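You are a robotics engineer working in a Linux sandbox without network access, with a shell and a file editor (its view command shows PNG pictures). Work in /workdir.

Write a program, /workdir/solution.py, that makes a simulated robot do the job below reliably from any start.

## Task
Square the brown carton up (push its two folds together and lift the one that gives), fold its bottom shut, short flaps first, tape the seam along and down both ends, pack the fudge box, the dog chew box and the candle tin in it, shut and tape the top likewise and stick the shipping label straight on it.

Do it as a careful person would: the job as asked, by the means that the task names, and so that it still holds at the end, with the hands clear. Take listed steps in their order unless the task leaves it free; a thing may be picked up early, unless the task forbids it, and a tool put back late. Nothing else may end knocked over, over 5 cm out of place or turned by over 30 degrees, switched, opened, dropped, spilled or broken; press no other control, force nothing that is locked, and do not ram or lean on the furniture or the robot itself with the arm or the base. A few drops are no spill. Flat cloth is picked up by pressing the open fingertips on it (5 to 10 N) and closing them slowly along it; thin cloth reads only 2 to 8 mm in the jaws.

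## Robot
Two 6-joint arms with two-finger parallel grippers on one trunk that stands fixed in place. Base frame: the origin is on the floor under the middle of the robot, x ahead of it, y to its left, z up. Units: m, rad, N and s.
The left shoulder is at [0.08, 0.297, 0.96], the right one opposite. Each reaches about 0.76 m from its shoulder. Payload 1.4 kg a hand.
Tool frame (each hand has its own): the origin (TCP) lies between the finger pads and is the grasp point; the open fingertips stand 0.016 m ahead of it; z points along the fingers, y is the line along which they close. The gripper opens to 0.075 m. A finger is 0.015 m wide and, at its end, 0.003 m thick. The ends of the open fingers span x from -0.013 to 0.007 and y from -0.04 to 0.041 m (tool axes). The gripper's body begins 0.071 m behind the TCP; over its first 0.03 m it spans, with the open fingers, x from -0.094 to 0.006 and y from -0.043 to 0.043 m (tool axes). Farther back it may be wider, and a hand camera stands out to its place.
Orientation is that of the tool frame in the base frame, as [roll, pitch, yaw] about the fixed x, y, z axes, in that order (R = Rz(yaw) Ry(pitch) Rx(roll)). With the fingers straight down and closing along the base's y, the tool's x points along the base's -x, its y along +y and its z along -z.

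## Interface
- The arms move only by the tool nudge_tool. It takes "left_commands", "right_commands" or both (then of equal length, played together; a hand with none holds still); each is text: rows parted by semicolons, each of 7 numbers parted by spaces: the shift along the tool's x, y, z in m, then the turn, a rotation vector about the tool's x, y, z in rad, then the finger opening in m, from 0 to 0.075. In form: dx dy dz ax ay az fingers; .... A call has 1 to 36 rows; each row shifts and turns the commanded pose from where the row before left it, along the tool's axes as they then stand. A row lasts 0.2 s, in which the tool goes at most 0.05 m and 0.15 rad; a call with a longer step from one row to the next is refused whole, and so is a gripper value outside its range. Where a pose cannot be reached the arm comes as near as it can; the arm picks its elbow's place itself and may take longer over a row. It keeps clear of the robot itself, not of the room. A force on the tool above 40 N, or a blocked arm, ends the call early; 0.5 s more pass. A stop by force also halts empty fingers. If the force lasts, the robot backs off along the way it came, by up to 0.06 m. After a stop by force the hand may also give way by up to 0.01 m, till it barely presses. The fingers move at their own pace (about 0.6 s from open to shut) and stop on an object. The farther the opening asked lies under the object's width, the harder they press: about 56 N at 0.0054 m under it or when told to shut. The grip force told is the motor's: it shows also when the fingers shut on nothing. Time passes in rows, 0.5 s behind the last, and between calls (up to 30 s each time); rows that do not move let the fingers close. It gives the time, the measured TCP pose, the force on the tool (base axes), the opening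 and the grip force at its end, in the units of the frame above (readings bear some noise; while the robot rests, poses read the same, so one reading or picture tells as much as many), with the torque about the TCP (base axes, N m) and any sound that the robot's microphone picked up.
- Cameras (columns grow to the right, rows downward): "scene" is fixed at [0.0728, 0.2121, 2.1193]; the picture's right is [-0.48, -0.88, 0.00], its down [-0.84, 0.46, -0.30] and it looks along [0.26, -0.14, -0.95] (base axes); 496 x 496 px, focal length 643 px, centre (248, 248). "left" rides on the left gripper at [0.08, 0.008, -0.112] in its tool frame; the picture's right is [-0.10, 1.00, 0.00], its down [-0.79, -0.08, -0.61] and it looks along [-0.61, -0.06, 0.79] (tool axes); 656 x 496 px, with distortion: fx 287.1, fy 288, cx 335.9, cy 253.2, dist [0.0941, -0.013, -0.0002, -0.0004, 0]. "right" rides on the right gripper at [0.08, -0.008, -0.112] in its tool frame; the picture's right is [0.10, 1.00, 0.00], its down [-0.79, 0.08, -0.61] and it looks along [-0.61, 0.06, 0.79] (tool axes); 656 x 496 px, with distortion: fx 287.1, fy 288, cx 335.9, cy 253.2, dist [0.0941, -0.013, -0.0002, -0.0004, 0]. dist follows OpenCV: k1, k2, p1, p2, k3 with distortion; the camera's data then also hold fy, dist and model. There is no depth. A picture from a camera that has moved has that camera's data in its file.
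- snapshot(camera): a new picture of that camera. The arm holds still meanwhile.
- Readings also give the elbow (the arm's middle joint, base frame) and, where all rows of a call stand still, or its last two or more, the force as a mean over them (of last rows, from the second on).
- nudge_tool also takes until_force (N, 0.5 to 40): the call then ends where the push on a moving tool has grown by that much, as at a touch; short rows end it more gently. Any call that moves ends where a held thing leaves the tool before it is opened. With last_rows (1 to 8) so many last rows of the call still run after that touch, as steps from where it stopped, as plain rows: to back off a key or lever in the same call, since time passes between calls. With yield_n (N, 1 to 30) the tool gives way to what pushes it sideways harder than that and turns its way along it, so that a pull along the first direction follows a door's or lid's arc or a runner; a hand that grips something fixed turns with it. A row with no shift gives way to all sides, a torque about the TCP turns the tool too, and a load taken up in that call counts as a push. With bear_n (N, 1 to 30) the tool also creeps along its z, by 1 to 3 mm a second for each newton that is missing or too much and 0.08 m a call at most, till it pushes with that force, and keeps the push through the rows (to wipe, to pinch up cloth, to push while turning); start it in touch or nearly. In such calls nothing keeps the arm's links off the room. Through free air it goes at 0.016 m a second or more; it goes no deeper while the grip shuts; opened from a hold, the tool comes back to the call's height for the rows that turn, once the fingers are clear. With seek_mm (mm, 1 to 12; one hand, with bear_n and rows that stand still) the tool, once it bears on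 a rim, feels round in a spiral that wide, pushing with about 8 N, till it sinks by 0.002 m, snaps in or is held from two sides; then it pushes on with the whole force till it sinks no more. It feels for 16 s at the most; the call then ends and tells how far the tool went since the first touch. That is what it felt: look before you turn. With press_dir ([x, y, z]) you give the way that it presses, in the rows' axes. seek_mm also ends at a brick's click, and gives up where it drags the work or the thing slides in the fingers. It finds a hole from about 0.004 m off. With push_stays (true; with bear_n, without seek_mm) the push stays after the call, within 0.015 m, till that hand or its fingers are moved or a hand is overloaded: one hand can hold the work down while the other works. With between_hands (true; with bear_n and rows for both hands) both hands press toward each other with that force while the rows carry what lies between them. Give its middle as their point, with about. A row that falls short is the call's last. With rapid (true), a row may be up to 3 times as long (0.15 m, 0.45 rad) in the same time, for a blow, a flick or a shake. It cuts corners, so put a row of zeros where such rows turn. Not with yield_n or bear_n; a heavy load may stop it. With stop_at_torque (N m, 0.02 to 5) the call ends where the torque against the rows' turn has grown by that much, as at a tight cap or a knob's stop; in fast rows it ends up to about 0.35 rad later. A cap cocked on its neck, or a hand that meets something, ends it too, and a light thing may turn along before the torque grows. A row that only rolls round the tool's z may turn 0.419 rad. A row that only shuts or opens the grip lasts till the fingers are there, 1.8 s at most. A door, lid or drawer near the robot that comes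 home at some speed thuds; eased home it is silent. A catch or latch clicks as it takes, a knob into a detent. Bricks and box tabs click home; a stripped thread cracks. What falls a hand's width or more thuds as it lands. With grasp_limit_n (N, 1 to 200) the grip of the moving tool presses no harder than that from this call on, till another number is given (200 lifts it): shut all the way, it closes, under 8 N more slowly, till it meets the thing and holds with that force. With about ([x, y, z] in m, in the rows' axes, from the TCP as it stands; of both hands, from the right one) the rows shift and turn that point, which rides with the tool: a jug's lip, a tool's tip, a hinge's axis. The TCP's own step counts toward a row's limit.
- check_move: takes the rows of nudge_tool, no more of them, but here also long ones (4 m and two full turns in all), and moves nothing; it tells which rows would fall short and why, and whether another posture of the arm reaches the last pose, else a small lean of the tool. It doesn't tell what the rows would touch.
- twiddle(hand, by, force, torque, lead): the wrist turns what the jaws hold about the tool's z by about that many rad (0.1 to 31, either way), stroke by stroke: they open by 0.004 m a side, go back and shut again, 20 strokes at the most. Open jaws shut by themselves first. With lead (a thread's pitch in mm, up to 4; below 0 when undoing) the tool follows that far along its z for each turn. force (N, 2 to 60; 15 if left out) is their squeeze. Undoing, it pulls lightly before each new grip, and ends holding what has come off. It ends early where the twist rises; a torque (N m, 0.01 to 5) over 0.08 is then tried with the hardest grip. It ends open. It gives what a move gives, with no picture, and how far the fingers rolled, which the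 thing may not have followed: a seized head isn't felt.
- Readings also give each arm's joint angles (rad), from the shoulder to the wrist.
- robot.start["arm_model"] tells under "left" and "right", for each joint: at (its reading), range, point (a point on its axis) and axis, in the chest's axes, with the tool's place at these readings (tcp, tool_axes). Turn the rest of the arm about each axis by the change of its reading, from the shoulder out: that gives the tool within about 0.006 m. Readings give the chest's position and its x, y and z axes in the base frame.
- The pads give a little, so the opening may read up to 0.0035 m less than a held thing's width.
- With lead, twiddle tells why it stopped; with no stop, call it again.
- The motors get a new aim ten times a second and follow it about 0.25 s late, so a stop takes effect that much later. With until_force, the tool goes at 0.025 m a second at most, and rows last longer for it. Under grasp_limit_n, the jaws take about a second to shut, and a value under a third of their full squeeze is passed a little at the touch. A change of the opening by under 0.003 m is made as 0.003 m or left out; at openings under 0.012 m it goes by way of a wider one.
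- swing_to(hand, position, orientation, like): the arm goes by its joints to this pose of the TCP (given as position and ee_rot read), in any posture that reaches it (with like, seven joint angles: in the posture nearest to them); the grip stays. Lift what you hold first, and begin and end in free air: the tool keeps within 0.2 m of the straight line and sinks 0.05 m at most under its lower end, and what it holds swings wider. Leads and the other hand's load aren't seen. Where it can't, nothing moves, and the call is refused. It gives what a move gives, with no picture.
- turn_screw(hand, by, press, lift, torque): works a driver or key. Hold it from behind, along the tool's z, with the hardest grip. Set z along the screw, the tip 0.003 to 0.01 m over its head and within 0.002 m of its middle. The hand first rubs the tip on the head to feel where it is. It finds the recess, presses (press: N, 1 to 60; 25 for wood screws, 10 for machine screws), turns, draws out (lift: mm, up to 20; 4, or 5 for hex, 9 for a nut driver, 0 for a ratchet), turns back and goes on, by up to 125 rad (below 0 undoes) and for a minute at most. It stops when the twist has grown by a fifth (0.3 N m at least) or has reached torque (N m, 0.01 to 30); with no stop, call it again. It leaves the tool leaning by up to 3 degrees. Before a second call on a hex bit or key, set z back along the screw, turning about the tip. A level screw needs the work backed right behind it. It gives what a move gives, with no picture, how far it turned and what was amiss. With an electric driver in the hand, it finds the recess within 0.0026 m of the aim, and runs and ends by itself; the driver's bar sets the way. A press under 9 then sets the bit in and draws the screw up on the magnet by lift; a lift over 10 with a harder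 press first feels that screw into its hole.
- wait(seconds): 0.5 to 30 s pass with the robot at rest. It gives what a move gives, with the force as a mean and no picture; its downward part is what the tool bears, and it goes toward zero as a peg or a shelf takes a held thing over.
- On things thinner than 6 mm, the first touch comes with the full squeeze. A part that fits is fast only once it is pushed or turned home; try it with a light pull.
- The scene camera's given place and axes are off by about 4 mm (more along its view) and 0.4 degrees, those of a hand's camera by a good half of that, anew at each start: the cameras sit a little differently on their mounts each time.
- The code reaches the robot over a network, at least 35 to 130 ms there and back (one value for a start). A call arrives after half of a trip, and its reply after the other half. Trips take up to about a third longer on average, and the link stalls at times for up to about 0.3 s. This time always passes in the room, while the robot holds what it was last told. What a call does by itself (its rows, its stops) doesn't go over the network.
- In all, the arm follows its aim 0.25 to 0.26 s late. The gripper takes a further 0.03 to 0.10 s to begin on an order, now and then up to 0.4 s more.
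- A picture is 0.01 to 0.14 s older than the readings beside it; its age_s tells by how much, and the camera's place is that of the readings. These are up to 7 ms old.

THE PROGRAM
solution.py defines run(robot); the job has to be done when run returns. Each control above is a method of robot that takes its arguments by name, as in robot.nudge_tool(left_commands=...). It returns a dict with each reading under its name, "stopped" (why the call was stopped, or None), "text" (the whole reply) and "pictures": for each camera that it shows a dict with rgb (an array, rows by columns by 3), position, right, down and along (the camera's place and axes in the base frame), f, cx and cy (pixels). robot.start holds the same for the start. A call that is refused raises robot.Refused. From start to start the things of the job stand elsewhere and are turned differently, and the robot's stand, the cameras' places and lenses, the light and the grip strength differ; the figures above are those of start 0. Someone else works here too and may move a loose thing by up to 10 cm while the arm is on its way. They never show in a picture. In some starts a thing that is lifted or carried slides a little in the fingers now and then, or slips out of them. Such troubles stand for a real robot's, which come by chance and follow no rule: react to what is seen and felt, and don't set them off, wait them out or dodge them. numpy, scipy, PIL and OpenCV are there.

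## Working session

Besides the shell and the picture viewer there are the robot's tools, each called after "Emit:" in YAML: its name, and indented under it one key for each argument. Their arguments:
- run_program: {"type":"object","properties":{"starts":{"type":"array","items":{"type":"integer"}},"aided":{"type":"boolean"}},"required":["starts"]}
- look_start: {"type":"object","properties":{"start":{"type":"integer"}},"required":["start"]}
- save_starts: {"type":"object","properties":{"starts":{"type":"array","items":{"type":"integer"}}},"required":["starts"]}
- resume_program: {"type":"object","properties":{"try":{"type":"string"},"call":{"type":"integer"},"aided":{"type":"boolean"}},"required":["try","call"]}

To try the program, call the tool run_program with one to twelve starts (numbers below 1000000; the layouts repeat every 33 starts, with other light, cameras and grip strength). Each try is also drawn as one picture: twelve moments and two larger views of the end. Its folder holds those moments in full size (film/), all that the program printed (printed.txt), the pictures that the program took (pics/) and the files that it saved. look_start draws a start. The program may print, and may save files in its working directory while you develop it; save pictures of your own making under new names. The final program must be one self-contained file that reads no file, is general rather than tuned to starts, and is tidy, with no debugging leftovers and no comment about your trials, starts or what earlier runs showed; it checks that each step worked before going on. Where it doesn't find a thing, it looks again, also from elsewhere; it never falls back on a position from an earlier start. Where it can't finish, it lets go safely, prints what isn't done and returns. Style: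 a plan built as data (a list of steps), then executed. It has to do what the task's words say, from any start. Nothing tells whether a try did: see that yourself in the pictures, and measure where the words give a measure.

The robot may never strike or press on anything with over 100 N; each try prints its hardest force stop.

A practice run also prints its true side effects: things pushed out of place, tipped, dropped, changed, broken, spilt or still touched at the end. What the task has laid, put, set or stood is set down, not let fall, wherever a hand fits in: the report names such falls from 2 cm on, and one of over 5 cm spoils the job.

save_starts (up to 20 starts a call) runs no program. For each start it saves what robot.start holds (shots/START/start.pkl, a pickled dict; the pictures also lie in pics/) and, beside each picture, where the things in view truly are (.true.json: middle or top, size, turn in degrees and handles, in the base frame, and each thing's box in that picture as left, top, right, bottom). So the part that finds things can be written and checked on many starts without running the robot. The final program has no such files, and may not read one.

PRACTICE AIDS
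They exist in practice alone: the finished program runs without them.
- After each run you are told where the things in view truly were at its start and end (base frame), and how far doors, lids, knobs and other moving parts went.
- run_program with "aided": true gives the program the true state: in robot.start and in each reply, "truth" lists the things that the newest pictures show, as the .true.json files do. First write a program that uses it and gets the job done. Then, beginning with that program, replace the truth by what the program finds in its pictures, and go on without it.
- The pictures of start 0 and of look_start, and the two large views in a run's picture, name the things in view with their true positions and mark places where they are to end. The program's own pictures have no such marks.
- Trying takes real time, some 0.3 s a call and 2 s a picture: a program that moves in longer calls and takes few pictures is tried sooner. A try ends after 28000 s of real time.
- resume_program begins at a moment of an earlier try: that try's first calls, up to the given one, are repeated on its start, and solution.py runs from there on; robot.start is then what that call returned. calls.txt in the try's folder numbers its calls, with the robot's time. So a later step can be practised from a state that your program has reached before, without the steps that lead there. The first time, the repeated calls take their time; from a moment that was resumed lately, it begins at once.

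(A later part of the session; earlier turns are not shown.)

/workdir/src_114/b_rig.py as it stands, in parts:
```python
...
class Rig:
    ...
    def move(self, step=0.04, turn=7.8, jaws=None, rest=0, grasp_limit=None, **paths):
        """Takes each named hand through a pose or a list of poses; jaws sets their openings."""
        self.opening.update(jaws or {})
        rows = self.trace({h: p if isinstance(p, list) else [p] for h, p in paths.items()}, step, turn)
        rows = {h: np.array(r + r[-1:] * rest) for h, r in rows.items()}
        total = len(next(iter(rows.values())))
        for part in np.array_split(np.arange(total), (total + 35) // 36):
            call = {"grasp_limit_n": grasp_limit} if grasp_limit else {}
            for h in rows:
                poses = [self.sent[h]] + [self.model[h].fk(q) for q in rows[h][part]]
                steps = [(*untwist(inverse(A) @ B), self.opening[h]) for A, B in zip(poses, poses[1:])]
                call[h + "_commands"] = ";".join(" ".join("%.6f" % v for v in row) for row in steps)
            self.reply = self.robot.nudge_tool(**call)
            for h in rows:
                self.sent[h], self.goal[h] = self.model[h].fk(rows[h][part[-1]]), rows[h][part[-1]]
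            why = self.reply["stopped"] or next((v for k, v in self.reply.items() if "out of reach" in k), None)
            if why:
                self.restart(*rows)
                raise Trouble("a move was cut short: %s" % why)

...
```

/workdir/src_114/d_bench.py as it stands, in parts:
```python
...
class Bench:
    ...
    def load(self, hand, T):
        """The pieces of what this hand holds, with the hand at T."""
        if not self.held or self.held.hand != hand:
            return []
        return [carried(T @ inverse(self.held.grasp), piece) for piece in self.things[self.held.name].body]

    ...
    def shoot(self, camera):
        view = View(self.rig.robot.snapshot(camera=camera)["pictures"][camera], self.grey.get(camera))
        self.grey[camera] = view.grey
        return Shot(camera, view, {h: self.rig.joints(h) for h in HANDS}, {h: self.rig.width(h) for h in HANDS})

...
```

Emit:
run_program:
  starts: [217,218,219,220,221,222,223,224,225,226,227,229]
  aided: false

```text
start 217: the program ran to its end; ended at 962 s after 482 calls; force stops 0; side effects: none; picture: runs/114_start217/film.png
truly, at the start (base frame, m): brown carton middle [0.53, 0.081, 0.75], turned -85.0 degrees; fudge box middle [0.399, 0.281, 0.766], turned 129.0 degrees; brown carton inside top [0.485, 0.077, 0.836], turned -85.0 degrees; dog chew box middle [0.541, 0.323, 0.768], turned -124.0 degrees; candle tin middle [0.533, -0.27, 0.768], turned 77.0 degrees; shipping label middle [0.645, 0.31, 0.823], turned -90.0 degrees; brown carton back bottom flap middle [0.451, -0.096, 0.76], turned to 0.0 degrees (shut 90.0, open 0.0); brown carton right bottom flap middle [0.458, -0.131, 0.753], turned to -0.0 degrees (shut 90.0, open 0.0); brown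 carton front bottom flap middle [0.436, 0.073, 0.75], turned to 0.0 degrees (shut 90.0, open 0.0); brown carton left bottom flap middle [0.437, 0.108, 0.757], turned to 0.0 degrees (shut 90.0, open 0.0); brown carton back wall middle [0.545, -0.088, 0.76], turned to 178.0 degrees (shut 90.0, open 0.0); brown carton left wall middle [0.526, 0.116, 0.757], turned to 2.0 degrees (shut 90.0, open 0.0); grey packing board middle [0.55, -0.04, 0.744], turned -90.0 degrees; brown carton left top flap middle [0.616, 0.124, 0.757], turned to 0.0 degrees (shut 90.0, open 0.0); brown carton back top flap middle [0.638, -0.08, 0.76], turned to 0.0 degrees (shut 90.0, open 0.0); label feeder middle [0.671, 0.31, 0.785], turned -90.0 degrees
truly, at the end (base frame, m): brown carton middle [0.515, -0.046, 0.8], turned -39.0 degrees; shipping label middle [0.486, -0.085, 0.853], turned -128.0 degrees; brown carton back wall middle [0.407, -0.182, 0.8], turned to 90.7 degrees (shut 90.0, open 0.0); brown carton back top flap middle [0.435, -0.148, 0.851], turned to 90.2 degrees (shut 90.0, open 0.0); red tape gun middle [0.538, -0.422, 0.777], turned 10.0 degrees; brown carton right top flap middle [0.522, -0.164, 0.847], turned to 89.9 degrees (shut 90.0, open 0.0)
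truly, parts that move: brown carton back bottom flap turns from 90 (shut) to 0 (open) degrees: 0 at the start, -6.9 to 90.3 on the way, 90 at the end; brown carton right bottom flap turns from 90 (shut) to 0 (open) degrees: -0 at the start, -0 to 114.2 on the way, 89.7 at the end; brown carton front bottom flap turns from 90 (shut) to 0 (open) degrees: 0 at the start, -1.2 to 90.3 on the way, 90 at the end; brown carton left bottom flap turns from 90 (shut) to 0 (open) degrees: 0 at the start, 0 to 113.2 on the way, 89.7 at the end; brown carton back wall turns from 90 (shut) to 0 (open) degrees: 178 at the start, 48.4 to 178 on the way, 90.7 at the end; brown carton left wall turns from 90 (shut) to 0 (open) degrees: 2 at the start, 2 to 131.6 on the way, 89.3 at the end; brown carton left top flap turns from 90 (shut) to 0 (open) degrees: 0 at the start, 0 to 110 on the way, 89.9 at the end; brown carton back top flap turns from 90 (shut) to 0 (open) degrees: 0 at the start, -1.7 to 90.3 on the way, 90.2 at the end
The carton is packed, taped and labelled.

start 218: the program ran to its end; ended at 819 s after 401 calls; force stops 0; side effects: none; picture: runs/114_start218/film.png
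truly, at the start (base frame, m): brown carton middle [0.425, -0.055, 0.75], turned -90.0 degrees; fudge box middle [0.279, 0.237, 0.766], turned -89.0 degrees; brown carton inside top [0.38, -0.055, 0.836], turned -90.0 degrees; dog chew box middle [0.433, 0.219, 0.768], turned -70.0 degrees; candle tin middle [0.315, -0.405, 0.768], turned -90.0 degrees; shipping label middle [0.545, 0.21, 0.823], turned -90.0 degrees; brown carton front bottom flap middle [0.331, -0.055, 0.75], turned to 0.0 degrees (shut 90.0, open 0.0); brown carton back bottom flap middle [0.331, -0.225, 0.76], turned to 0.0 degrees (shut 90.0, open 0.0); brown carton left bottom flap middle [0.335, -0.02, 0.757], turned to 0.0 degrees (shut 90.0, open 0.0); brown carton back wall middle [0.425, -0.225, 0.76], turned to 178.0 degrees (shut 90.0, open 0.0); brown carton left wall middle [0.425, -0.02, 0.757], turned to 2.0 degrees (shut 90.0, open 0.0); grey packing board middle [0.45, -0.14, 0.744], turned -90.0 degrees; brown carton front top flap middle [0.519, -0.055, 0.75], turned to 0.0 degrees (shut 90.0, open 0.0); brown carton back top flap middle [0.519, -0.225, 0.76], turned to 0.0 degrees (shut 90.0, open 0.0); brown carton left top flap middle [0.515, -0.02, 0.757], turned to 0.0 degrees (shut 90.0, open 0.0)
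truly, at the end (base frame, m): brown carton middle [0.481, -0.033, 0.8], turned -37.0 degrees; shipping label middle [0.455, -0.071, 0.853], turned -127.0 degrees; red tape gun middle [0.44, -0.515, 0.777], turned 10.0 degrees; brown carton back top flap middle [0.404, -0.139, 0.851], turned to 90.2 degrees (shut 90.0, open 0.0); brown carton back wall middle [0.378, -0.173, 0.8], turned to 90.8 degrees (shut 90.0, open 0.0); brown carton right top flap middle [0.492, -0.151, 0.847], turned to 89.9 degrees (shut 90.0, open 0.0)
truly, parts that move: brown carton front bottom flap turns from 90 (shut) to 0 (open) degrees: 0 at the start, 0 to 90.3 on the way, 90 at the end; brown carton back bottom flap turns from 90 (shut) to 0 (open) degrees: 0 at the start, -6.7 to 90.3 on the way, 90 at the end; brown carton left bottom flap turns from 90 (shut) to 0 (open) degrees: 0 at the start, 0 to 111.6 on the way, 89.7 at the end; brown carton back wall turns from 90 (shut) to 0 (open) degrees: 178 at the start, 47.1 to 178 on the way, 90.8 at the end; brown carton left wall turns from 90 (shut) to 0 (open) degrees: 2 at the start, 2 to 132.9 on the way, 89.2 at the end; brown carton front top flap turns from 90 (shut) to 0 (open) degrees: 0 at the start, -11.9 to 90.3 on the way, 90.2 at the end; brown carton back top flap turns from 90 (shut) to 0 (open) degrees: 0 at the start, -1.5 to 90.3 on the way, 90.2 at the end; brown carton left top flap turns from 90 (shut) to 0 (open) degrees: 0 at the start, 0 to 110.2 on the way, 89.9 at the end
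The carton is packed, taped and labelled.

start 219: the program ran to its end; ended at 824 s after 408 calls; force stops 0; side effects: none; picture: runs/114_start219/film.png
truly, at the start (base frame, m): brown carton middle [0.475, -0.105, 0.75], turned -90.0 degrees; fudge box middle [0.351, 0.077, 0.766], turned 150.0 degrees; brown carton inside top [0.43, -0.105, 0.836], turned -90.0 degrees; dog chew box middle [0.49, 0.164, 0.768], turned 31.0 degrees; candle tin middle [0.333, -0.428, 0.768], turned 86.0 degrees; shipping label middle [0.595, 0.16, 0.823], turned -90.0 degrees; brown carton front bottom flap middle [0.381, -0.105, 0.75], turned to 0.0 degrees (shut 90.0, open 0.0); brown carton left bottom flap middle [0.385, -0.07, 0.757], turned to 0.0 degrees (shut 90.0, open 0.0); brown carton back bottom flap middle [0.381, -0.275, 0.76], turned to 0.0 degrees (shut 90.0, open 0.0); brown carton right bottom flap middle [0.385, -0.31, 0.753], turned to -0.0 degrees (shut 90.0, open 0.0); brown carton left wall middle [0.475, -0.07, 0.757], turned to 2.0 degrees (shut 90.0, open 0.0); brown carton back wall middle [0.475, -0.275, 0.76], turned to 178.0 degrees (shut 90.0, open 0.0); grey packing board middle [0.5, -0.19, 0.744], turned -90.0 degrees; brown carton right wall middle [0.475, -0.31, 0.753], turned to 2.0 degrees (shut 90.0, open 0.0); brown carton left top flap middle [0.565, -0.07, 0.757], turned to 0.0 degrees (shut 90.0, open 0.0); brown carton front top flap middle [0.569, -0.105, 0.75], turned to 0.0 degrees (shut 90.0, open 0.0)
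truly, at the end (base frame, m): brown carton middle [0.487, -0.038, 0.8], turned -38.0 degrees; shipping label middle [0.46, -0.072, 0.853], turned -128.0 degrees; brown carton back top flap middle [0.407, -0.141, 0.851], turned to 90.2 degrees (shut 90.0, open 0.0); brown carton back wall middle [0.38, -0.175, 0.8], turned to 90.3 degrees (shut 90.0, open 0.0); red tape gun middle [0.491, -0.571, 0.777], turned 10.0 degrees; brown carton right top flap middle [0.495, -0.155, 0.847], turned to 89.9 degrees (shut 90.0, open 0.0)
truly, parts that move: brown carton front bottom flap turns from 90 (shut) to 0 (open) degrees: 0 at the start, -0.5 to 90.3 on the way, 90.1 at the end; brown carton left bottom flap turns from 90 (shut) to 0 (open) degrees: 0 at the start, 0 to 112.5 on the way, 89.7 at the end; brown carton back bottom flap turns from 90 (shut) to 0 (open) degrees: 0 at the start, -7.8 to 90.3 on the way, 90 at the end; brown carton right bottom flap turns from 90 (shut) to 0 (open) degrees: -0 at the start, -0 to 115.4 on the way, 89.7 at the end; brown carton left wall turns from 90 (shut) to 0 (open) degrees: 2 at the start, 2 to 131.5 on the way, 89.7 at the end; brown carton back wall turns from 90 (shut) to 0 (open) degrees: 178 at the start, 48.5 to 178 on the way, 90.3 at the end; brown carton right wall turns from 90 (shut) to 0 (open) degrees: 2 at the start, 2 to 131.5 on the way, 89.7 at the end; brown carton left top flap turns from 90 (shut) to 0 (open) degrees: 0 at the start, 0 to 112.8 on the way, 89.9 at the end
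The carton is packed, taped and labelled.

start 220: the program ran to its end; ended at 807 s after 418 calls; force stops 0; side effects: none; picture: runs/114_start220/film.png
truly, at the start (base frame, m): brown carton middle [0.479, -0.063, 0.75], turned -89.0 degrees; fudge box middle [0.351, 0.204, 0.766], turned -103.0 degrees; brown carton inside top [0.434, -0.064, 0.836], turned -89.0 degrees; dog chew box middle [0.49, 0.152, 0.768], turned -177.0 degrees; candle tin middle [0.376, -0.416, 0.768], turned -89.0 degrees; shipping label middle [0.593, 0.204, 0.823], turned -89.0 degrees; brown carton back bottom flap middle [0.389, -0.235, 0.76], turned to 0.0 degrees (shut 90.0, open 0.0); brown carton front bottom flap middle [0.385, -0.065, 0.75], turned to 0.0 degrees (shut 90.0, open 0.0); brown carton left bottom flap middle [0.388, -0.03, 0.757], turned to 0.0 degrees (shut 90.0, open 0.0); brown carton back wall middle [0.482, -0.233, 0.76], turned to 178.0 degrees (shut 90.0, open 0.0); brown carton left wall middle [0.478, -0.028, 0.757], turned to 2.0 degrees (shut 90.0, open 0.0); grey packing board middle [0.506, -0.148, 0.744], turned -89.0 degrees; brown carton back top flap middle [0.576, -0.231, 0.76], turned to 0.0 degrees (shut 90.0, open 0.0); brown carton front top flap middle [0.572, -0.061, 0.75], turned to 0.0 degrees (shut 90.0, open 0.0); brown carton left top flap middle [0.568, -0.026, 0.757], turned to 0.0 degrees (shut 90.0, open 0.0)
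truly, at the end (base frame, m): brown carton middle [0.486, -0.034, 0.8], turned -37.0 degrees; shipping label middle [0.458, -0.074, 0.853], turned -127.0 degrees; brown carton back top flap middle [0.407, -0.139, 0.851], turned to 90.1 degrees (shut 90.0, open 0.0); brown carton back wall middle [0.381, -0.173, 0.8], turned to 90.2 degrees (shut 90.0, open 0.0); red tape gun middle [0.506, -0.527, 0.777], turned 12.0 degrees; brown carton right top flap middle [0.496, -0.151, 0.847], turned to 89.9 degrees (shut 90.0, open 0.0)
truly, parts that move: brown carton back bottom flap turns from 90 (shut) to 0 (open) degrees: 0 at the start, -7.1 to 90.3 on the way, 90 at the end; brown carton front bottom flap turns from 90 (shut) to 0 (open) degrees: 0 at the start, -2.4 to 90.3 on the way, 90 at the end; brown carton left bottom flap turns from 90 (shut) to 0 (open) degrees: 0 at the start, 0 to 112.5 on the way, 89.7 at the end; brown carton back wall turns from 90 (shut) to 0 (open) degrees: 178 at the start, 49.4 to 178 on the way, 90.2 at the end; brown carton left wall turns from 90 (shut) to 0 (open) degrees: 2 at the start, 2 to 130.6 on the way, 89.8 at the end; brown carton back top flap turns from 90 (shut) to 0 (open) degrees: 0 at the start, -3.1 to 90.3 on the way, 90.1 at the end; brown carton front top flap turns from 90 (shut) to 0 (open) degrees: 0 at the start, -1.5 to 90.3 on the way, 90.2 at the end; brown carton left top flap turns from 90 (shut) to 0 (open) degrees: 0 at the start, 0 to 112.2 on the way, 89.9 at the end
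The carton is packed, taped and labelled.

start 221: the program ran to its end; ended at 833 s after 421 calls; force stops 0; side effects: none; picture: runs/114_start221/film.png
truly, at the start (base frame, m): brown carton middle [0.475, 0.095, 0.75], turned -90.0 degrees; fudge box middle [0.36, 0.34, 0.766], turned -86.0 degrees; brown carton inside top [0.43, 0.095, 0.836], turned -90.0 degrees; dog chew box middle [0.488, 0.359, 0.768], turned -172.0 degrees; candle tin middle [0.364, -0.226, 0.768], turned -4.0 degrees; shipping label middle [0.595, 0.36, 0.823], turned -90.0 degrees; brown carton back bottom flap middle [0.381, -0.075, 0.76], turned to 0.0 degrees (shut 90.0, open 0.0); brown carton front bottom flap middle [0.381, 0.095, 0.75], turned to 0.0 degrees (shut 90.0, open 0.0); brown carton left bottom flap middle [0.385, 0.13, 0.757], turned to 0.0 degrees (shut 90.0, open 0.0); brown carton back wall middle [0.475, -0.075, 0.76], turned to 178.0 degrees (shut 90.0, open 0.0); brown carton left wall middle [0.475, 0.13, 0.757], turned to 2.0 degrees (shut 90.0, open 0.0); grey packing board middle [0.5, 0.01, 0.744], turned -90.0 degrees; brown carton back top flap middle [0.569, -0.075, 0.76], turned to 0.0 degrees (shut 90.0, open 0.0); brown carton front top flap middle [0.569, 0.095, 0.75], turned to 0.0 degrees (shut 90.0, open 0.0); brown carton left top flap middle [0.565, 0.13, 0.757], turned to 0.0 degrees (shut 90.0, open 0.0)
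truly, at the end (base frame, m): brown carton middle [0.484, -0.035, 0.8], turned -38.0 degrees; shipping label middle [0.459, -0.071, 0.853], turned -127.0 degrees; red tape gun middle [0.492, -0.371, 0.777], turned 10.0 degrees; brown carton back top flap middle [0.407, -0.14, 0.851], turned to 90.2 degrees (shut 90.0, open 0.0); brown carton back wall middle [0.38, -0.174, 0.8], turned to 91.1 degrees (shut 90.0, open 0.0); brown carton right top flap middle [0.494, -0.153, 0.847], turned to 89.9 degrees (shut 90.0, open 0.0); brown carton right wall middle [0.528, -0.179, 0.8], turned to 88.9 degrees (shut 90.0, open 0.0)
truly, parts that move: brown carton back bottom flap turns from 90 (shut) to 0 (open) degrees: 0 at the start, -7.1 to 90.3 on the way, 90 at the end; brown carton front bottom flap turns from 90 (shut) to 0 (open) degrees: 0 at the start, -1.5 to 90.3 on the way, 90 at the end; brown carton left bottom flap turns from 90 (shut) to 0 (open) degrees: 0 at the start, 0 to 112.7 on the way, 89.7 at the end; brown carton back wall turns from 90 (shut) to 0 (open) degrees: 178 at the start, 48.3 to 178 on the way, 91.1 at the end; brown carton left wall turns from 90 (shut) to 0 (open) degrees: 2 at the start, 2 to 131.7 on the way, 88.9 at the end; brown carton back top flap turns from 90 (shut) to 0 (open) degrees: 0 at the start, -1.5 to 90.3 on the way, 90.2 at the end; brown carton front top flap turns from 90 (shut) to 0 (open) degrees: 0 at the start, -4.5 to 90.3 on the way, 90.2 at the end; brown carton left top flap turns from 90 (shut) to 0 (open) degrees: 0 at the start, -0.1 to 111.5 on the way, 89.9 at the end
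The carton is packed, taped and labelled.

start 222: the program ran to its end; ended at 948 s after 465 calls; force stops 0; side effects: none; picture: runs/114_start222/film.png
truly, at the start (base frame, m): brown carton middle [0.526, 0.042, 0.75], turned -95.0 degrees; fudge box middle [0.302, 0.251, 0.766], turned -171.0 degrees; brown carton inside top [0.482, 0.045, 0.836], turned -95.0 degrees; dog chew box middle [0.432, 0.309, 0.768], turned -156.0 degrees; candle tin middle [0.285, 0.007, 0.768], turned 33.0 degrees; shipping label middle [0.542, 0.311, 0.823], turned -89.0 degrees; brown carton back bottom flap middle [0.418, -0.12, 0.76], turned to 0.0 degrees (shut 90.0, open 0.0); brown carton front bottom flap middle [0.433, 0.05, 0.75], turned to 0.0 degrees (shut 90.0, open 0.0); grey packing board middle [0.453, -0.041, 0.744], turned -89.0 degrees; brown carton right bottom flap middle [0.419, -0.155, 0.753], turned to -0.0 degrees (shut 90.0, open 0.0); brown carton left bottom flap middle [0.44, 0.084, 0.757], turned to 0.0 degrees (shut 90.0, open 0.0); brown carton back wall middle [0.512, -0.128, 0.76], turned to 178.0 degrees (shut 90.0, open 0.0); label feeder middle [0.568, 0.311, 0.785], turned -89.0 degrees; brown carton left wall middle [0.529, 0.077, 0.757], turned to 2.0 degrees (shut 90.0, open 0.0); brown carton back top flap middle [0.605, -0.136, 0.76], turned to 0.0 degrees (shut 90.0, open 0.0); brown carton front top flap middle [0.62, 0.034, 0.75], turned to 0.0 degrees (shut 90.0, open 0.0)
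truly, at the end (base frame, m): brown carton middle [0.486, -0.034, 0.8], turned -36.0 degrees; shipping label middle [0.457, -0.078, 0.853], turned -126.0 degrees; red tape gun middle [0.45, -0.422, 0.777], turned 11.0 degrees; brown carton back top flap middle [0.409, -0.139, 0.851], turned to 90.2 degrees (shut 90.0, open 0.0); brown carton back wall middle [0.384, -0.174, 0.8], turned to 90.4 degrees (shut 90.0, open 0.0); brown carton right top flap middle [0.498, -0.151, 0.847], turned to 89.9 degrees (shut 90.0, open 0.0); label feeder middle [0.57, 0.311, 0.785], turned -89.0 degrees; brown carton left top flap middle [0.371, -0.057, 0.847], turned to 89.9 degrees (shut 90.0, open 0.0)
truly, parts that move: brown carton back bottom flap turns from 90 (shut) to 0 (open) degrees: 0 at the start, -7.5 to 90.3 on the way, 90 at the end; brown carton front bottom flap turns from 90 (shut) to 0 (open) degrees: 0 at the start, 0 to 90.3 on the way, 90 at the end; brown carton right bottom flap turns from 90 (shut) to 0 (open) degrees: -0 at the start, -0 to 115.1 on the way, 89.7 at the end; brown carton left bottom flap turns from 90 (shut) to 0 (open) degrees: 0 at the start, 0 to 112.7 on the way, 89.7 at the end; brown carton back wall turns from 90 (shut) to 0 (open) degrees: 178 at the start, 45.4 to 178 on the way, 90.4 at the end; brown carton left wall turns from 90 (shut) to 0 (open) degrees: 2 at the start, 2 to 134.6 on the way, 89.6 at the end; brown carton back top flap turns from 90 (shut) to 0 (open) degrees: 0 at the start, -1.5 to 90.3 on the way, 90.2 at the end; brown carton front top flap turns from 90 (shut) to 0 (open) degrees: 0 at the start, -4.4 to 90.3 on the way, 90.2 at the end
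The carton is packed, taped and labelled.

start 223: the program ran to its end; ended at 772 s after 390 calls; force stops 0; side effects: none; picture: runs/114_start223/film.png
truly, at the start (base frame, m): brown carton middle [0.425, -0.055, 0.75], turned -90.0 degrees; fudge box middle [0.286, 0.138, 0.766], turned -90.0 degrees; brown carton inside top [0.38, -0.055, 0.836], turned -90.0 degrees; dog chew box middle [0.444, 0.221, 0.768], turned -129.0 degrees; candle tin middle [0.315, -0.405, 0.768], turned -90.0 degrees; shipping label middle [0.545, 0.21, 0.823], turned -90.0 degrees; brown carton back bottom flap middle [0.331, -0.225, 0.76], turned to 0.0 degrees (shut 90.0, open 0.0); brown carton front bottom flap middle [0.331, -0.055, 0.75], turned to 0.0 degrees (shut 90.0, open 0.0); brown carton back wall middle [0.425, -0.225, 0.76], turned to 178.0 degrees (shut 90.0, open 0.0); brown carton left bottom flap middle [0.335, -0.02, 0.757], turned to 0.0 degrees (shut 90.0, open 0.0); grey packing board middle [0.45, -0.14, 0.744], turned -90.0 degrees; brown carton left wall middle [0.425, -0.02, 0.757], turned to 2.0 degrees (shut 90.0, open 0.0); brown carton back top flap middle [0.519, -0.225, 0.76], turned to 0.0 degrees (shut 90.0, open 0.0); brown carton front top flap middle [0.519, -0.055, 0.75], turned to 0.0 degrees (shut 90.0, open 0.0); brown carton left top flap middle [0.515, -0.02, 0.757], turned to 0.0 degrees (shut 90.0, open 0.0); label feeder middle [0.571, 0.21, 0.785], turned -90.0 degrees
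truly, at the end (base frame, m): brown carton middle [0.494, -0.035, 0.8], turned -38.0 degrees; shipping label middle [0.468, -0.075, 0.853], turned -129.0 degrees; red tape gun middle [0.441, -0.518, 0.777], turned 10.0 degrees; brown carton back top flap middle [0.418, -0.141, 0.851], turned to 90.1 degrees (shut 90.0, open 0.0); brown carton back wall middle [0.391, -0.175, 0.8], turned to 92.2 degrees (shut 90.0, open 0.0); brown carton right top flap middle [0.503, -0.155, 0.847], turned to 89.9 degrees (shut 90.0, open 0.0)
truly, parts that move: brown carton back bottom flap turns from 90 (shut) to 0 (open) degrees: 0 at the start, -6.5 to 90.3 on the way, 90 at the end; brown carton front bottom flap turns from 90 (shut) to 0 (open) degrees: 0 at the start, -2.8 to 90.3 on the way, 90 at the end; brown carton back wall turns from 90 (shut) to 0 (open) degrees: 178 at the start, 50.4 to 178 on the way, 92.2 at the end; brown carton left bottom flap turns from 90 (shut) to 0 (open) degrees: 0 at the start, 0 to 112.1 on the way, 89.7 at the end; brown carton left wall turns from 90 (shut) to 0 (open) degrees: 2 at the start, 2 to 129.6 on the way, 87.8 at the end; brown carton back top flap turns from 90 (shut) to 0 (open) degrees: 0 at the start, -1.2 to 90.3 on the way, 90.1 at the end; brown carton front top flap turns from 90 (shut) to 0 (open) degrees: 0 at the start, -1.5 to 90.3 on the way, 90.2 at the end; brown carton left top flap turns from 90 (shut) to 0 (open) degrees: 0 at the start, 0 to 111.6 on the way, 89.9 at the end
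The carton is packed, taped and labelled.

start 224: the program ran to its end; ended at 825 s after 420 calls; force stops 0; side effects: none; picture: runs/114_start224/film.png
truly, at the start (base frame, m): brown carton middle [0.47, -0.002, 0.75], turned -91.0 degrees; fudge box middle [0.313, 0.286, 0.766], turned 90.0 degrees; brown carton inside top [0.425, -0.001, 0.836], turned -91.0 degrees; dog chew box middle [0.408, 0.218, 0.768], turned 75.0 degrees; candle tin middle [0.316, -0.361, 0.768], turned -89.0 degrees; shipping label middle [0.537, 0.257, 0.823], turned -89.0 degrees; brown carton back bottom flap middle [0.373, -0.17, 0.76], turned to 0.0 degrees (shut 90.0, open 0.0); brown carton front bottom flap middle [0.376, 0.0, 0.75], turned to 0.0 degrees (shut 90.0, open 0.0); grey packing board middle [0.447, -0.094, 0.744], turned -89.0 degrees; brown carton back wall middle [0.467, -0.172, 0.76], turned to 178.0 degrees (shut 90.0, open 0.0); brown carton left bottom flap middle [0.381, 0.035, 0.757], turned to 0.0 degrees (shut 90.0, open 0.0); label feeder middle [0.563, 0.258, 0.785], turned -89.0 degrees; brown carton left wall middle [0.471, 0.033, 0.757], turned to 2.0 degrees (shut 90.0, open 0.0); brown carton back top flap middle [0.561, -0.173, 0.76], turned to 0.0 degrees (shut 90.0, open 0.0); brown carton front top flap middle [0.564, -0.004, 0.75], turned to 0.0 degrees (shut 90.0, open 0.0); brown carton left top flap middle [0.561, 0.032, 0.757], turned to 0.0 degrees (shut 90.0, open 0.0)
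truly, at the end (base frame, m): brown carton middle [0.486, -0.039, 0.8], turned -38.0 degrees; shipping label middle [0.461, -0.079, 0.853], turned -128.0 degrees; red tape gun middle [0.444, -0.469, 0.777], turned 11.0 degrees; brown carton back top flap middle [0.407, -0.143, 0.851], turned to 90.1 degrees (shut 90.0, open 0.0); brown carton back wall middle [0.38, -0.177, 0.8], turned to 90.6 degrees (shut 90.0, open 0.0); brown carton right top flap middle [0.495, -0.157, 0.847], turned to 89.9 degrees (shut 90.0, open 0.0); label feeder middle [0.565, 0.258, 0.785], turned -89.0 degrees
truly, parts that move: brown carton back bottom flap turns from 90 (shut) to 0 (open) degrees: 0 at the start, -7.1 to 90.3 on the way, 90 at the end; brown carton front bottom flap turns from 90 (shut) to 0 (open) degrees: 0 at the start, -0.1 to 90.3 on the way, 90 at the end; brown carton back wall turns from 90 (shut) to 0 (open) degrees: 178 at the start, 47.2 to 178 on the way, 90.6 at the end; brown carton left bottom flap turns from 90 (shut) to 0 (open) degrees: 0 at the start, 0 to 113 on the way, 89.7 at the end; brown carton left wall turns from 90 (shut) to 0 (open) degrees: 2 at the start, 2 to 132.8 on the way, 89.4 at the end; brown carton back top flap turns from 90 (shut) to 0 (open) degrees: 0 at the start, -1.5 to 90.3 on the way, 90.1 at the end; brown carton front top flap turns from 90 (shut) to 0 (open) degrees: 0 at the start, -2.8 to 90.3 on the way, 90.2 at the end; brown carton left top flap turns from 90 (shut) to 0 (open) degrees: 0 at the start, 0 to 111.2 on the way, 89.9 at the end
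The carton is packed, taped and labelled.

start 225: the program ran to its end; ended at 854 s after 430 calls; force stops 0; side effects: none; picture: runs/114_start225/film.png
truly, at the start (base frame, m): brown carton middle [0.427, -0.087, 0.75], turned -89.0 degrees; fudge box middle [0.309, 0.157, 0.766], turned -85.0 degrees; brown carton inside top [0.382, -0.088, 0.836], turned -89.0 degrees; dog chew box middle [0.411, 0.106, 0.768], turned 87.0 degrees; candle tin middle [0.32, -0.438, 0.768], turned -89.0 degrees; shipping label middle [0.544, 0.179, 0.823], turned -89.0 degrees; brown carton front bottom flap middle [0.333, -0.088, 0.75], turned to 0.0 degrees (shut 90.0, open 0.0); brown carton left bottom flap middle [0.336, -0.053, 0.757], turned to 0.0 degrees (shut 90.0, open 0.0); brown carton back bottom flap middle [0.335, -0.258, 0.76], turned to 0.0 degrees (shut 90.0, open 0.0); brown carton left wall middle [0.426, -0.052, 0.757], turned to 2.0 degrees (shut 90.0, open 0.0); brown carton back wall middle [0.428, -0.257, 0.76], turned to 178.0 degrees (shut 90.0, open 0.0); grey packing board middle [0.453, -0.172, 0.744], turned -89.0 degrees; brown carton left top flap middle [0.516, -0.051, 0.757], turned to 0.0 degrees (shut 90.0, open 0.0); brown carton front top flap middle [0.521, -0.086, 0.75], turned to 0.0 degrees (shut 90.0, open 0.0); brown carton back top flap middle [0.522, -0.256, 0.76], turned to 0.0 degrees (shut 90.0, open 0.0); label feeder middle [0.57, 0.179, 0.785], turned -89.0 degrees
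truly, at the end (base frame, m): brown carton middle [0.48, -0.042, 0.8], turned -37.0 degrees; shipping label middle [0.454, -0.082, 0.853], turned -127.0 degrees; red tape gun middle [0.448, -0.55, 0.777], turned 11.0 degrees; brown carton back top flap middle [0.402, -0.147, 0.851], turned to 90.1 degrees (shut 90.0, open 0.0); brown carton back wall middle [0.375, -0.181, 0.8], turned to 90.5 degrees (shut 90.0, open 0.0); brown carton right top flap middle [0.49, -0.159, 0.847], turned to 89.9 degrees (shut 90.0, open 0.0)
truly, parts that move: brown carton front bottom flap turns from 90 (shut) to 0 (open) degrees: 0 at the start, -0.1 to 90.3 on the way, 90.1 at the end; brown carton left bottom flap turns from 90 (shut) to 0 (open) degrees: 0 at the start, 0 to 110.6 on the way, 89.7 at the end; brown carton back bottom flap turns from 90 (shut) to 0 (open) degrees: 0 at the start, -6.6 to 90.3 on the way, 90 at the end; brown carton left wall turns from 90 (shut) to 0 (open) degrees: 2 at the start, 2 to 134.3 on the way, 89.5 at the end; brown carton back wall turns from 90 (shut) to 0 (open) degrees: 178 at the start, 45.7 to 178 on the way, 90.5 at the end; brown carton left top flap turns from 90 (shut) to 0 (open) degrees: 0 at the start, 0 to 112.7 on the way, 89.9 at the end; brown carton front top flap turns from 90 (shut) to 0 (open) degrees: 0 at the start, -6.4 to 90.3 on the way, 90.2 at the end; brown carton back top flap turns from 90 (shut) to 0 (open) degrees: 0 at the start, -1.5 to 90.3 on the way, 90.1 at the end
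The carton is packed, taped and labelled.

start 226: the program ran to its end; ended at 819 s after 401 calls; force stops 0; side effects: none; picture: runs/114_start226/film.png
truly, at the start (base frame, m): brown carton middle [0.475, 0.045, 0.75], turned -90.0 degrees; fudge box middle [0.338, 0.305, 0.766], turned 64.0 degrees; brown carton inside top [0.43, 0.045, 0.836], turned -90.0 degrees; dog chew box middle [0.468, 0.263, 0.768], turned -138.0 degrees; candle tin middle [0.365, -0.305, 0.768], turned -90.0 degrees; shipping label middle [0.595, 0.31, 0.823], turned -90.0 degrees; brown carton back bottom flap middle [0.381, -0.125, 0.76], turned to 0.0 degrees (shut 90.0, open 0.0); brown carton left bottom flap middle [0.385, 0.08, 0.757], turned to 0.0 degrees (shut 90.0, open 0.0); brown carton back wall middle [0.475, -0.125, 0.76], turned to 178.0 degrees (shut 90.0, open 0.0); brown carton front bottom flap middle [0.381, 0.045, 0.75], turned to 0.0 degrees (shut 90.0, open 0.0); brown carton left wall middle [0.475, 0.08, 0.757], turned to 2.0 degrees (shut 90.0, open 0.0); grey packing board middle [0.5, -0.04, 0.744], turned -90.0 degrees; brown carton back top flap middle [0.569, -0.125, 0.76], turned to 0.0 degrees (shut 90.0, open 0.0); brown carton left top flap middle [0.565, 0.08, 0.757], turned to 0.0 degrees (shut 90.0, open 0.0); label feeder middle [0.621, 0.31, 0.785], turned -90.0 degrees; brown carton front top flap middle [0.569, 0.045, 0.75], turned to 0.0 degrees (shut 90.0, open 0.0)
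truly, at the end (base frame, m): brown carton middle [0.487, -0.039, 0.8], turned -38.0 degrees; shipping label middle [0.455, -0.076, 0.853], turned -127.0 degrees; red tape gun middle [0.491, -0.414, 0.777], turned 9.0 degrees; brown carton back top flap middle [0.408, -0.143, 0.851], turned to 90.2 degrees (shut 90.0, open 0.0); brown carton back wall middle [0.382, -0.177, 0.8], turned to 90.7 degrees (shut 90.0, open 0.0); brown carton right top flap middle [0.496, -0.157, 0.847], turned to 90.0 degrees (shut 90.0, open 0.0)
truly, parts that move: brown carton back bottom flap turns from 90 (shut) to 0 (open) degrees: 0 at the start, -7.3 to 90.3 on the way, 90 at the end; brown carton left bottom flap turns from 90 (shut) to 0 (open) degrees: 0 at the start, 0 to 111 on the way, 89.7 at the end; brown carton back wall turns from 90 (shut) to 0 (open) degrees: 178 at the start, 48.4 to 178 on the way, 90.7 at the end; brown carton front bottom flap turns from 90 (shut) to 0 (open) degrees: 0 at the start, -1.6 to 90.3 on the way, 90 at the end; brown carton left wall turns from 90 (shut) to 0 (open) degrees: 2 at the start, 2 to 131.6 on the way, 89.3 at the end; brown carton back top flap turns from 90 (shut) to 0 (open) degrees: 0 at the start, -1 to 90.3 on the way, 90.2 at the end; brown carton left top flap turns from 90 (shut) to 0 (open) degrees: 0 at the start, 0 to 109.2 on the way, 89.9 at the end; brown carton front top flap turns from 90 (shut) to 0 (open) degrees: 0 at the start, -2 to 90.3 on the way, 90.2 at the end
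The carton is packed, taped and labelled.

start 227: the program ran to its end; ended at 691 s after 427 calls; force stops 0; side effects: none; picture: runs/114_start227/film.png
truly, at the start (base frame, m): brown carton middle [0.428, 0.06, 0.75], turned -89.0 degrees; fudge box middle [0.295, 0.209, 0.766], turned 3.0 degrees; brown carton inside top [0.384, 0.059, 0.836], turned -89.0 degrees; dog chew box middle [0.402, 0.304, 0.768], turned -91.0 degrees; candle tin middle [0.327, -0.293, 0.768], turned -89.0 degrees; shipping label middle [0.541, 0.328, 0.823], turned -89.0 degrees; brown carton back bottom flap middle [0.339, -0.112, 0.76], turned to 0.0 degrees (shut 90.0, open 0.0); brown carton front bottom flap middle [0.335, 0.057, 0.75], turned to 0.0 degrees (shut 90.0, open 0.0); brown carton left bottom flap middle [0.338, 0.093, 0.757], turned to 0.0 degrees (shut 90.0, open 0.0); brown carton back wall middle [0.433, -0.11, 0.76], turned to 178.0 degrees (shut 90.0, open 0.0); brown carton left wall middle [0.427, 0.095, 0.757], turned to 2.0 degrees (shut 90.0, open 0.0); grey packing board middle [0.456, -0.024, 0.744], turned -89.0 degrees; label feeder middle [0.567, 0.329, 0.785], turned -89.0 degrees; brown carton left top flap middle [0.517, 0.097, 0.757], turned to 0.0 degrees (shut 90.0, open 0.0); brown carton back top flap middle [0.527, -0.108, 0.76], turned to 0.0 degrees (shut 90.0, open 0.0); brown carton front top flap middle [0.522, 0.062, 0.75], turned to 0.0 degrees (shut 90.0, open 0.0)
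truly, at the end (base frame, m): brown carton middle [0.381, -0.181, 0.884], turned -36.0 degrees; fudge box middle [0.311, 0.335, 0.766], turned -87.0 degrees; brown carton inside top [0.432, -0.11, 0.929], turned -36.0 degrees; dog chew box middle [0.406, 0.35, 0.768], turned -91.0 degrees; candle tin middle [0.328, -0.293, 0.768], turned -89.0 degrees; shipping label middle [0.542, 0.328, 0.823], turned -89.0 degrees; brown carton left bottom flap middle [0.369, -0.064, 0.931], turned to 90.0 degrees (shut 90.0, open 0.0); brown carton left wall middle [0.334, -0.039, 0.884], turned to 89.8 degrees (shut 90.0, open 0.0); brown carton right bottom flap middle [0.496, -0.157, 0.931], turned to 90.0 degrees (shut 90.0, open 0.0); brown carton back bottom flap middle [0.458, -0.075, 0.935], turned to 90.2 degrees (shut 90.0, open 0.0); brown carton front bottom flap middle [0.407, -0.146, 0.935], turned to 90.2 degrees (shut 90.0, open 0.0); brown carton right wall middle [0.531, -0.182, 0.884], turned to 89.8 degrees (shut 90.0, open 0.0); brown carton back wall middle [0.484, -0.04, 0.884], turned to 90.2 degrees (shut 90.0, open 0.0); brown carton left top flap middle [0.334, -0.039, 0.795], turned to 0.0 degrees (shut 90.0, open 0.0); brown carton right top flap middle [0.531, -0.182, 0.795], turned to -0.0 degrees (shut 90.0, open 0.0); brown carton front top flap middle [0.381, -0.18, 0.791], turned to 0.4 degrees (shut 90.0, open 0.0)
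truly, parts that move: brown carton back bottom flap turns from 90 (shut) to 0 (open) degrees: 0 at the start, -7.4 to 90.3 on the way, 90.2 at the end; brown carton front bottom flap turns from 90 (shut) to 0 (open) degrees: 0 at the start, -0.9 to 90.3 on the way, 90.2 at the end; brown carton left bottom flap turns from 90 (shut) to 0 (open) degrees: 0 at the start, 0 to 111.9 on the way, 90 at the end; brown carton back wall turns from 90 (shut) to 0 (open) degrees: 178 at the start, 48.3 to 178 on the way, 90.2 at the end; brown carton left wall turns from 90 (shut) to 0 (open) degrees: 2 at the start, 2 to 131.7 on the way, 89.8 at the end; brown carton left top flap turns from 90 (shut) to 0 (open) degrees: 0 at the start, 0 to 0 on the way, 0 at the end; brown carton back top flap turns from 90 (shut) to 0 (open) degrees: 0 at the start, 0 to 6 on the way, 0.4 at the end; brown carton front top flap turns from 90 (shut) to 0 (open) degrees: 0 at the start, -4.2 to 1.3 on the way, 0.4 at the end
Stopped, since the tape gun is not to be seen. Not done: tape the bottom; turn the carton back; turn the carton over; pack the fudge box; pack the dog chew box; pack the candle tin; fold the short top flaps; fold the long top flaps; press them flat; turn the carton for taping; tape the top; put the tape gun back; peel the label off; lay it on the carton; press it on; clear the hands.

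start 229: the program ran to its end; ended at 877 s after 439 calls; force stops 0; side effects: none; picture: runs/114_start229/film.png
truly, at the start (base frame, m): brown carton middle [0.387, -0.117, 0.75], turned -3.0 degrees; fudge box middle [0.278, 0.158, 0.766], turned 84.0 degrees; brown carton inside top [0.384, -0.162, 0.836], turned -3.0 degrees; dog chew box middle [0.41, 0.121, 0.768], turned -179.0 degrees; candle tin middle [0.316, -0.434, 0.768], turned -89.0 degrees; shipping label middle [0.541, 0.183, 0.823], turned -89.0 degrees; brown carton left bottom flap middle [0.347, -0.205, 0.757], turned to 0.0 degrees (shut 90.0, open 0.0); brown carton front bottom flap middle [0.382, -0.211, 0.75], turned to 0.0 degrees (shut 90.0, open 0.0); brown carton left wall middle [0.352, -0.115, 0.757], turned to 2.0 degrees (shut 90.0, open 0.0); grey packing board middle [0.449, -0.168, 0.744], turned -89.0 degrees; brown carton left top flap middle [0.357, -0.025, 0.757], turned to 0.0 degrees (shut 90.0, open 0.0); brown carton front top flap middle [0.392, -0.023, 0.75], turned to 0.0 degrees (shut 90.0, open 0.0); brown carton back bottom flap middle [0.551, -0.221, 0.76], turned to 0.0 degrees (shut 90.0, open 0.0); brown carton back wall middle [0.557, -0.127, 0.76], turned to 178.0 degrees (shut 90.0, open 0.0); brown carton back top flap middle [0.562, -0.033, 0.76], turned to 0.0 degrees (shut 90.0, open 0.0); brown carton right top flap middle [0.597, -0.039, 0.753], turned to -0.0 degrees (shut 90.0, open 0.0)
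truly, at the end (base frame, m): brown carton middle [0.486, -0.038, 0.8], turned -35.0 degrees; shipping label middle [0.464, -0.084, 0.853], turned -125.0 degrees; red tape gun middle [0.442, -0.547, 0.777], turned 11.0 degrees; brown carton back top flap middle [0.411, -0.145, 0.851], turned to 90.2 degrees (shut 90.0, open 0.0); brown carton back wall middle [0.386, -0.18, 0.8], turned to 90.6 degrees (shut 90.0, open 0.0); brown carton right top flap middle [0.5, -0.155, 0.847], turned to 89.9 degrees (shut 90.0, open 0.0); brown carton left top flap middle [0.372, -0.063, 0.847], turned to 89.9 degrees (shut 90.0, open 0.0)
truly, parts that move: brown carton left bottom flap turns from 90 (shut) to 0 (open) degrees: 0 at the start, 0 to 110.8 on the way, 89.7 at the end; brown carton front bottom flap turns from 90 (shut) to 0 (open) degrees: 0 at the start, -0.3 to 90.3 on the way, 90 at the end; brown carton left wall turns from 90 (shut) to 0 (open) degrees: 2 at the start, 2 to 135 on the way, 89.4 at the end; brown carton left top flap turns from 90 (shut) to 0 (open) degrees: 0 at the start, 0 to 109.9 on the way, 89.9 at the end; brown carton front top flap turns from 90 (shut) to 0 (open) degrees: 0 at the start, -10.1 to 90.3 on the way, 90.2 at the end; brown carton back bottom flap turns from 90 (shut) to 0 (open) degrees: 0 at the start, -7.4 to 90.3 on the way, 90 at the end; brown carton back wall turns from 90 (shut) to 0 (open) degrees: 178 at the start, 45 to 178 on the way, 90.6 at the end; brown carton back top flap turns from 90 (shut) to 0 (open) degrees: 0 at the start, -1.5 to 90.3 on the way, 90.2 at the end
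The carton is packed, taped and labelled.
```

View /workdir/runs/114_start227/film.png

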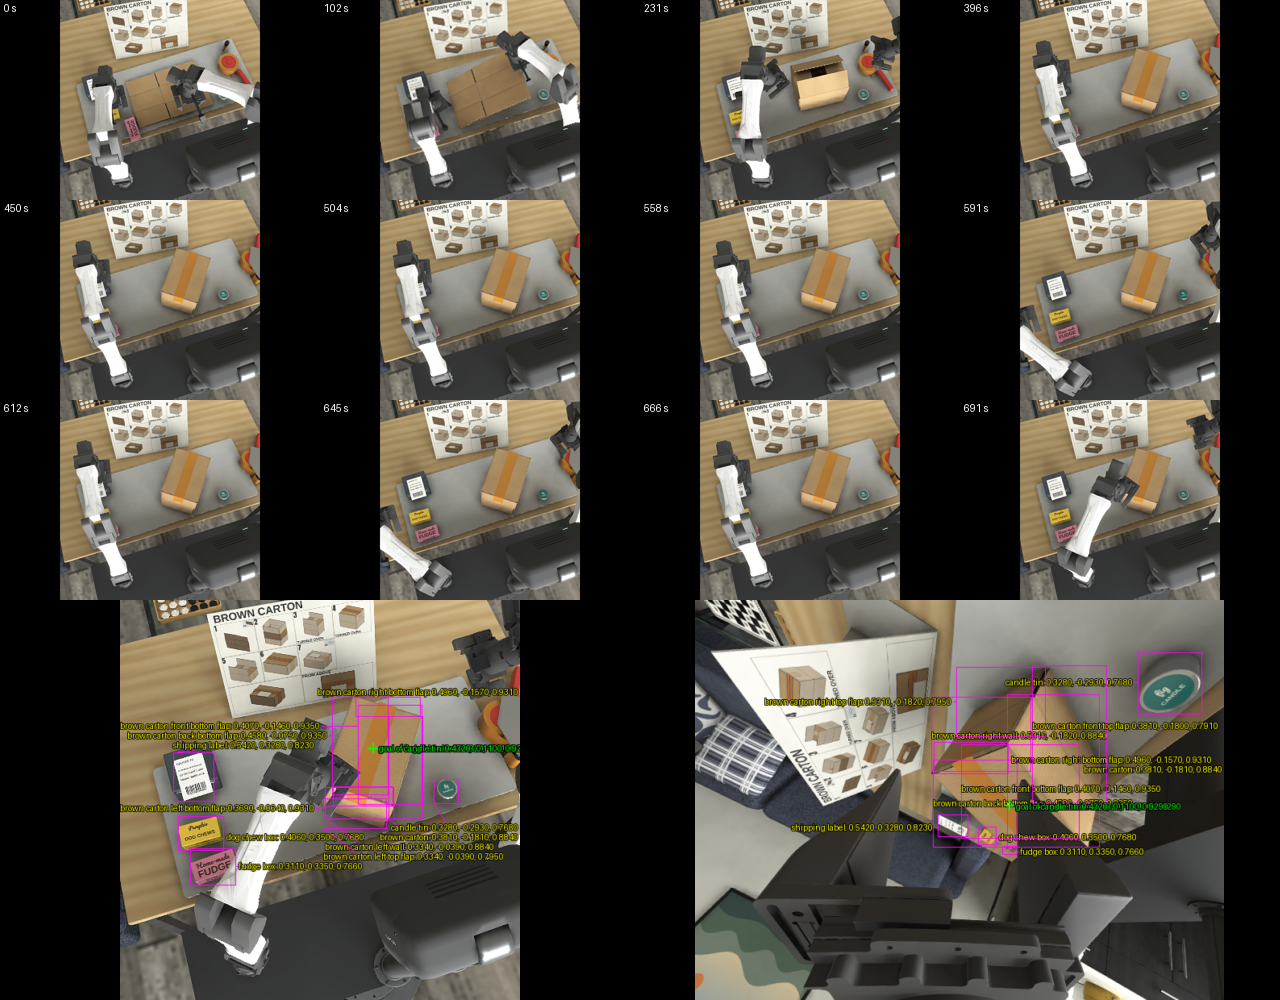

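```bash
cd /workdir; ls runs/114_start227/pics/*.png | xargs -n1 basename | sed 's/.png//; s/_\(.\).*/\1/' | tail -n +40 | head -60 | tr '\n' ' '; echo; for s in 217 218 219 220 221 222 223 224 225 226 227 229; do echo $s waits: $(grep -w wait runs/114_start$s/calls.txt | awk '{printf "%s(%ss) ",$1,$2}'); done; sed -n '150,200p' runs/114_start227/calls.txt | sed 's/nudge_tool/n/; s/snapshot/P/' | tr '\n' ';'
```

```text
152r 153s 161l 162r 163s 165r 167r 174r 181l 182r 183s 186r 188r 193r 194s 228l 229r 230s 233r 234s 237l 238s 241r 242s 245r 246s 249l 250s 253r 254s 257r 258s 266l 267r 268s 271r 272s 275l 276s 279r 280s 283r 284s 287l 288s 291r 292s 295r 296s 304l 305r 306s 309r 310s 313l 314s 317r 318s 321r 322s 
217 waits: 84(146.2s) 367(736.2s)
218 waits: 66(115.7s)
219 waits: 76(131.2s)
220 waits: 66(108.0s) 274(519.7s)
221 waits: 74(128.3s)
222 waits: 74(136.3s) 298(603.9s) 319(653.6s)
223 waits: 56(95.6s)
224 waits: 84(144.7s)
225 waits: 66(113.3s) 80(142.1s) 362(727.6s)
226 waits: 66(114.7s)
227 waits: 76(127.1s) 190(354.6s) 228(409.8s) 266(464.3s) 304(518.3s) 342(572.3s) 380(626.5s) 418(680.5s)
229 waits: 92(160.6s) 106(189.4s)
150 265.2 s n;151 267.1 s n;152 269.9 s n;153 272.8 s n;154 272.9 s P;155 273.0 s P;156 273.0 s P;157 278.2 s n;158 282.9 s n;159 283.0 s P;160 285.1 s n;161 285.1 s P;162 286.4 s n;163 288.5 s n;164 295.7 s n;165 295.8 s P;166 295.9 s P;167 298.9 s n;168 301.7 s n;169 302.9 s n;170 304.2 s n;171 305.4 s n;172 306.6 s n;173 307.7 s n;174 310.1 s n;175 312.8 s n;176 316.5 s n;177 319.2 s n;178 326.4 s n;179 328.6 s n;180 331.6 s n;181 332.8 s n;182 334.5 s n;183 335.7 s n;184 337.1 s n;185 339.4 s n;186 343.0 s n;187 347.6 s n;188 350.0 s n;189 352.6 s n;190 354.6 s wait;191 355.9 s n;192 357.7 s n;193 361.9 s n;194 362.6 s swing_to;195 363.4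 s swing_to;196 367.5 s n;197 367.6 s P;198 367.6 s P;199 367.7 s P;200 371.1 s n;
```

```bash
cd /workdir; python3 - <<'E'
import glob,cv2,numpy as np,json
ims=[]
for n in ('193','233','245','257'):
    f=glob.glob('runs/114_start227/pics/%s_*.png'%n)[0]; im=cv2.imread(f)[:400].copy(); print(n,json.load(open(f[:-4]+'.json'))['position'])
    cv2.putText(im,n,(2,16),0,.6,(0,255,0),2); ims.append(im)
cv2.imwrite('v/a.png',np.vstack([np.hstack(ims[i:i+2]) for i in range(0,len(ims),2)]))
E
sed -n 118,156p src/d_bench.py; sed -n 258,268p src/c_see.py; sed -n '184,196p' runs/114_start226/calls.txt | tr '\n' ';'
```

```text
193 [0.3742, -0.4543, 1.0681]
233 [0.3469, -0.4459, 1.0967]
245 [0.2584, -0.3647, 1.0966]
257 [0.3654, -0.3651, 1.0966]
            self.place(name)

    def first_sight(self, shot):
        """Finds the board and the flat carton on it, in the scene's picture or else with a hand's camera."""
        for hand in (None, *HANDS):
            if hand:
                self.watch([hand], np.array([0.47, -0.07, BOARD]), (-0.17, 0.2, 0.45))
                shot = self.shoot(hand)
                self.park(hand)
            views = [self.develop(shot)]
            board = scan(views, PACKING_BOARD, 0, 0.016, (0.48, -0.05), 0.25, np.arange(-9, 10, 1.5))
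            board = refine(views, PACKING_BOARD, board, [0.02, 0.02, 3])
            carton = refine(views, FLAT, scan(views, FLAT, 0.01, 0.016, board.x, 0.2, range(-60, 120, 3)), [0.02, 0.02, 4])
            if min(board.support, carton.support) > WELL_SEEN:
                return board.x, carton.x
        raise Trouble("the flat carton is not to be seen")

    def guesses(self, name, views):
        """Places at which a thing may be: where it was, and what fits best near there and anywhere."""
        thing, was = THINGS[name], self.last_seen.get(name)
        for centre, reach in [(was, 0.16)] * (was is not None) + [(self.board, 0.55)]:
            yield scan(views, rigid(**{thing.colour: thing.pieces}), thing.level, 0.009, centre, reach, thing.headings)
        if was is not None:
            yield was

    def spot(self, name, views, guesses=None):
        """Searches these views for a thing on the board, and tells whether it is there."""
        for x in guesses or self.guesses(name, views):
            near = [v.without(self.carton_body() + self.bodies(name), frame(x)[:3, 3]) for v in views]
            fits = []
            for thing in postures(name):
                shape, turn = rigid(**{thing.colour: thing.pieces}), 4 * (len(thing.headings) > 1)
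                fits.append((refine(near, shape, climb(near, shape, x, [0.004, 0.004, turn]), [0.01, 0.01, 2 * turn + 1e-3]), thing))
            fit, thing = max(fits, key=lambda f: f[0].support)
            if fit.support > WELL_SEEN and doubt(fit) < 0.0035:
                self.things[name], self.places[name], self.last_seen[name] = thing, fit.x, fit.x
                return True
        return False


# A thing is seen by its coloured pieces, which lie mostly at one level; width is that of its grip.
Thing = namedtuple("Thing", "colour pieces level headings body width")


def small_box(colour, length, width, height):
    pieces = [box((-length / 2, length / 2), (-width / 2, width / 2), (0, height))]
    return Thing(colour, pieces, 0.6 * height, range(0, 180, 10), pieces, width)


FUDGE, CHEWS, TIN, GUN, LABEL = "fudge box", "dog chew box", "candle tin", "tape gun", "shipping label"
184 363.4 s nudge_tool;185 363.5 s snapshot;186 368.2 s nudge_tool;187 372.4 s nudge_tool;188 372.6 s snapshot;189 372.7 s snapshot;190 372.9 s snapshot;191 375.3 s nudge_tool;192 376.8 s nudge_tool;193 378.6 s nudge_tool;194 382.1 s nudge_tool;195 385.0 s nudge_tool;196 387.4 s nudge_tool;
```

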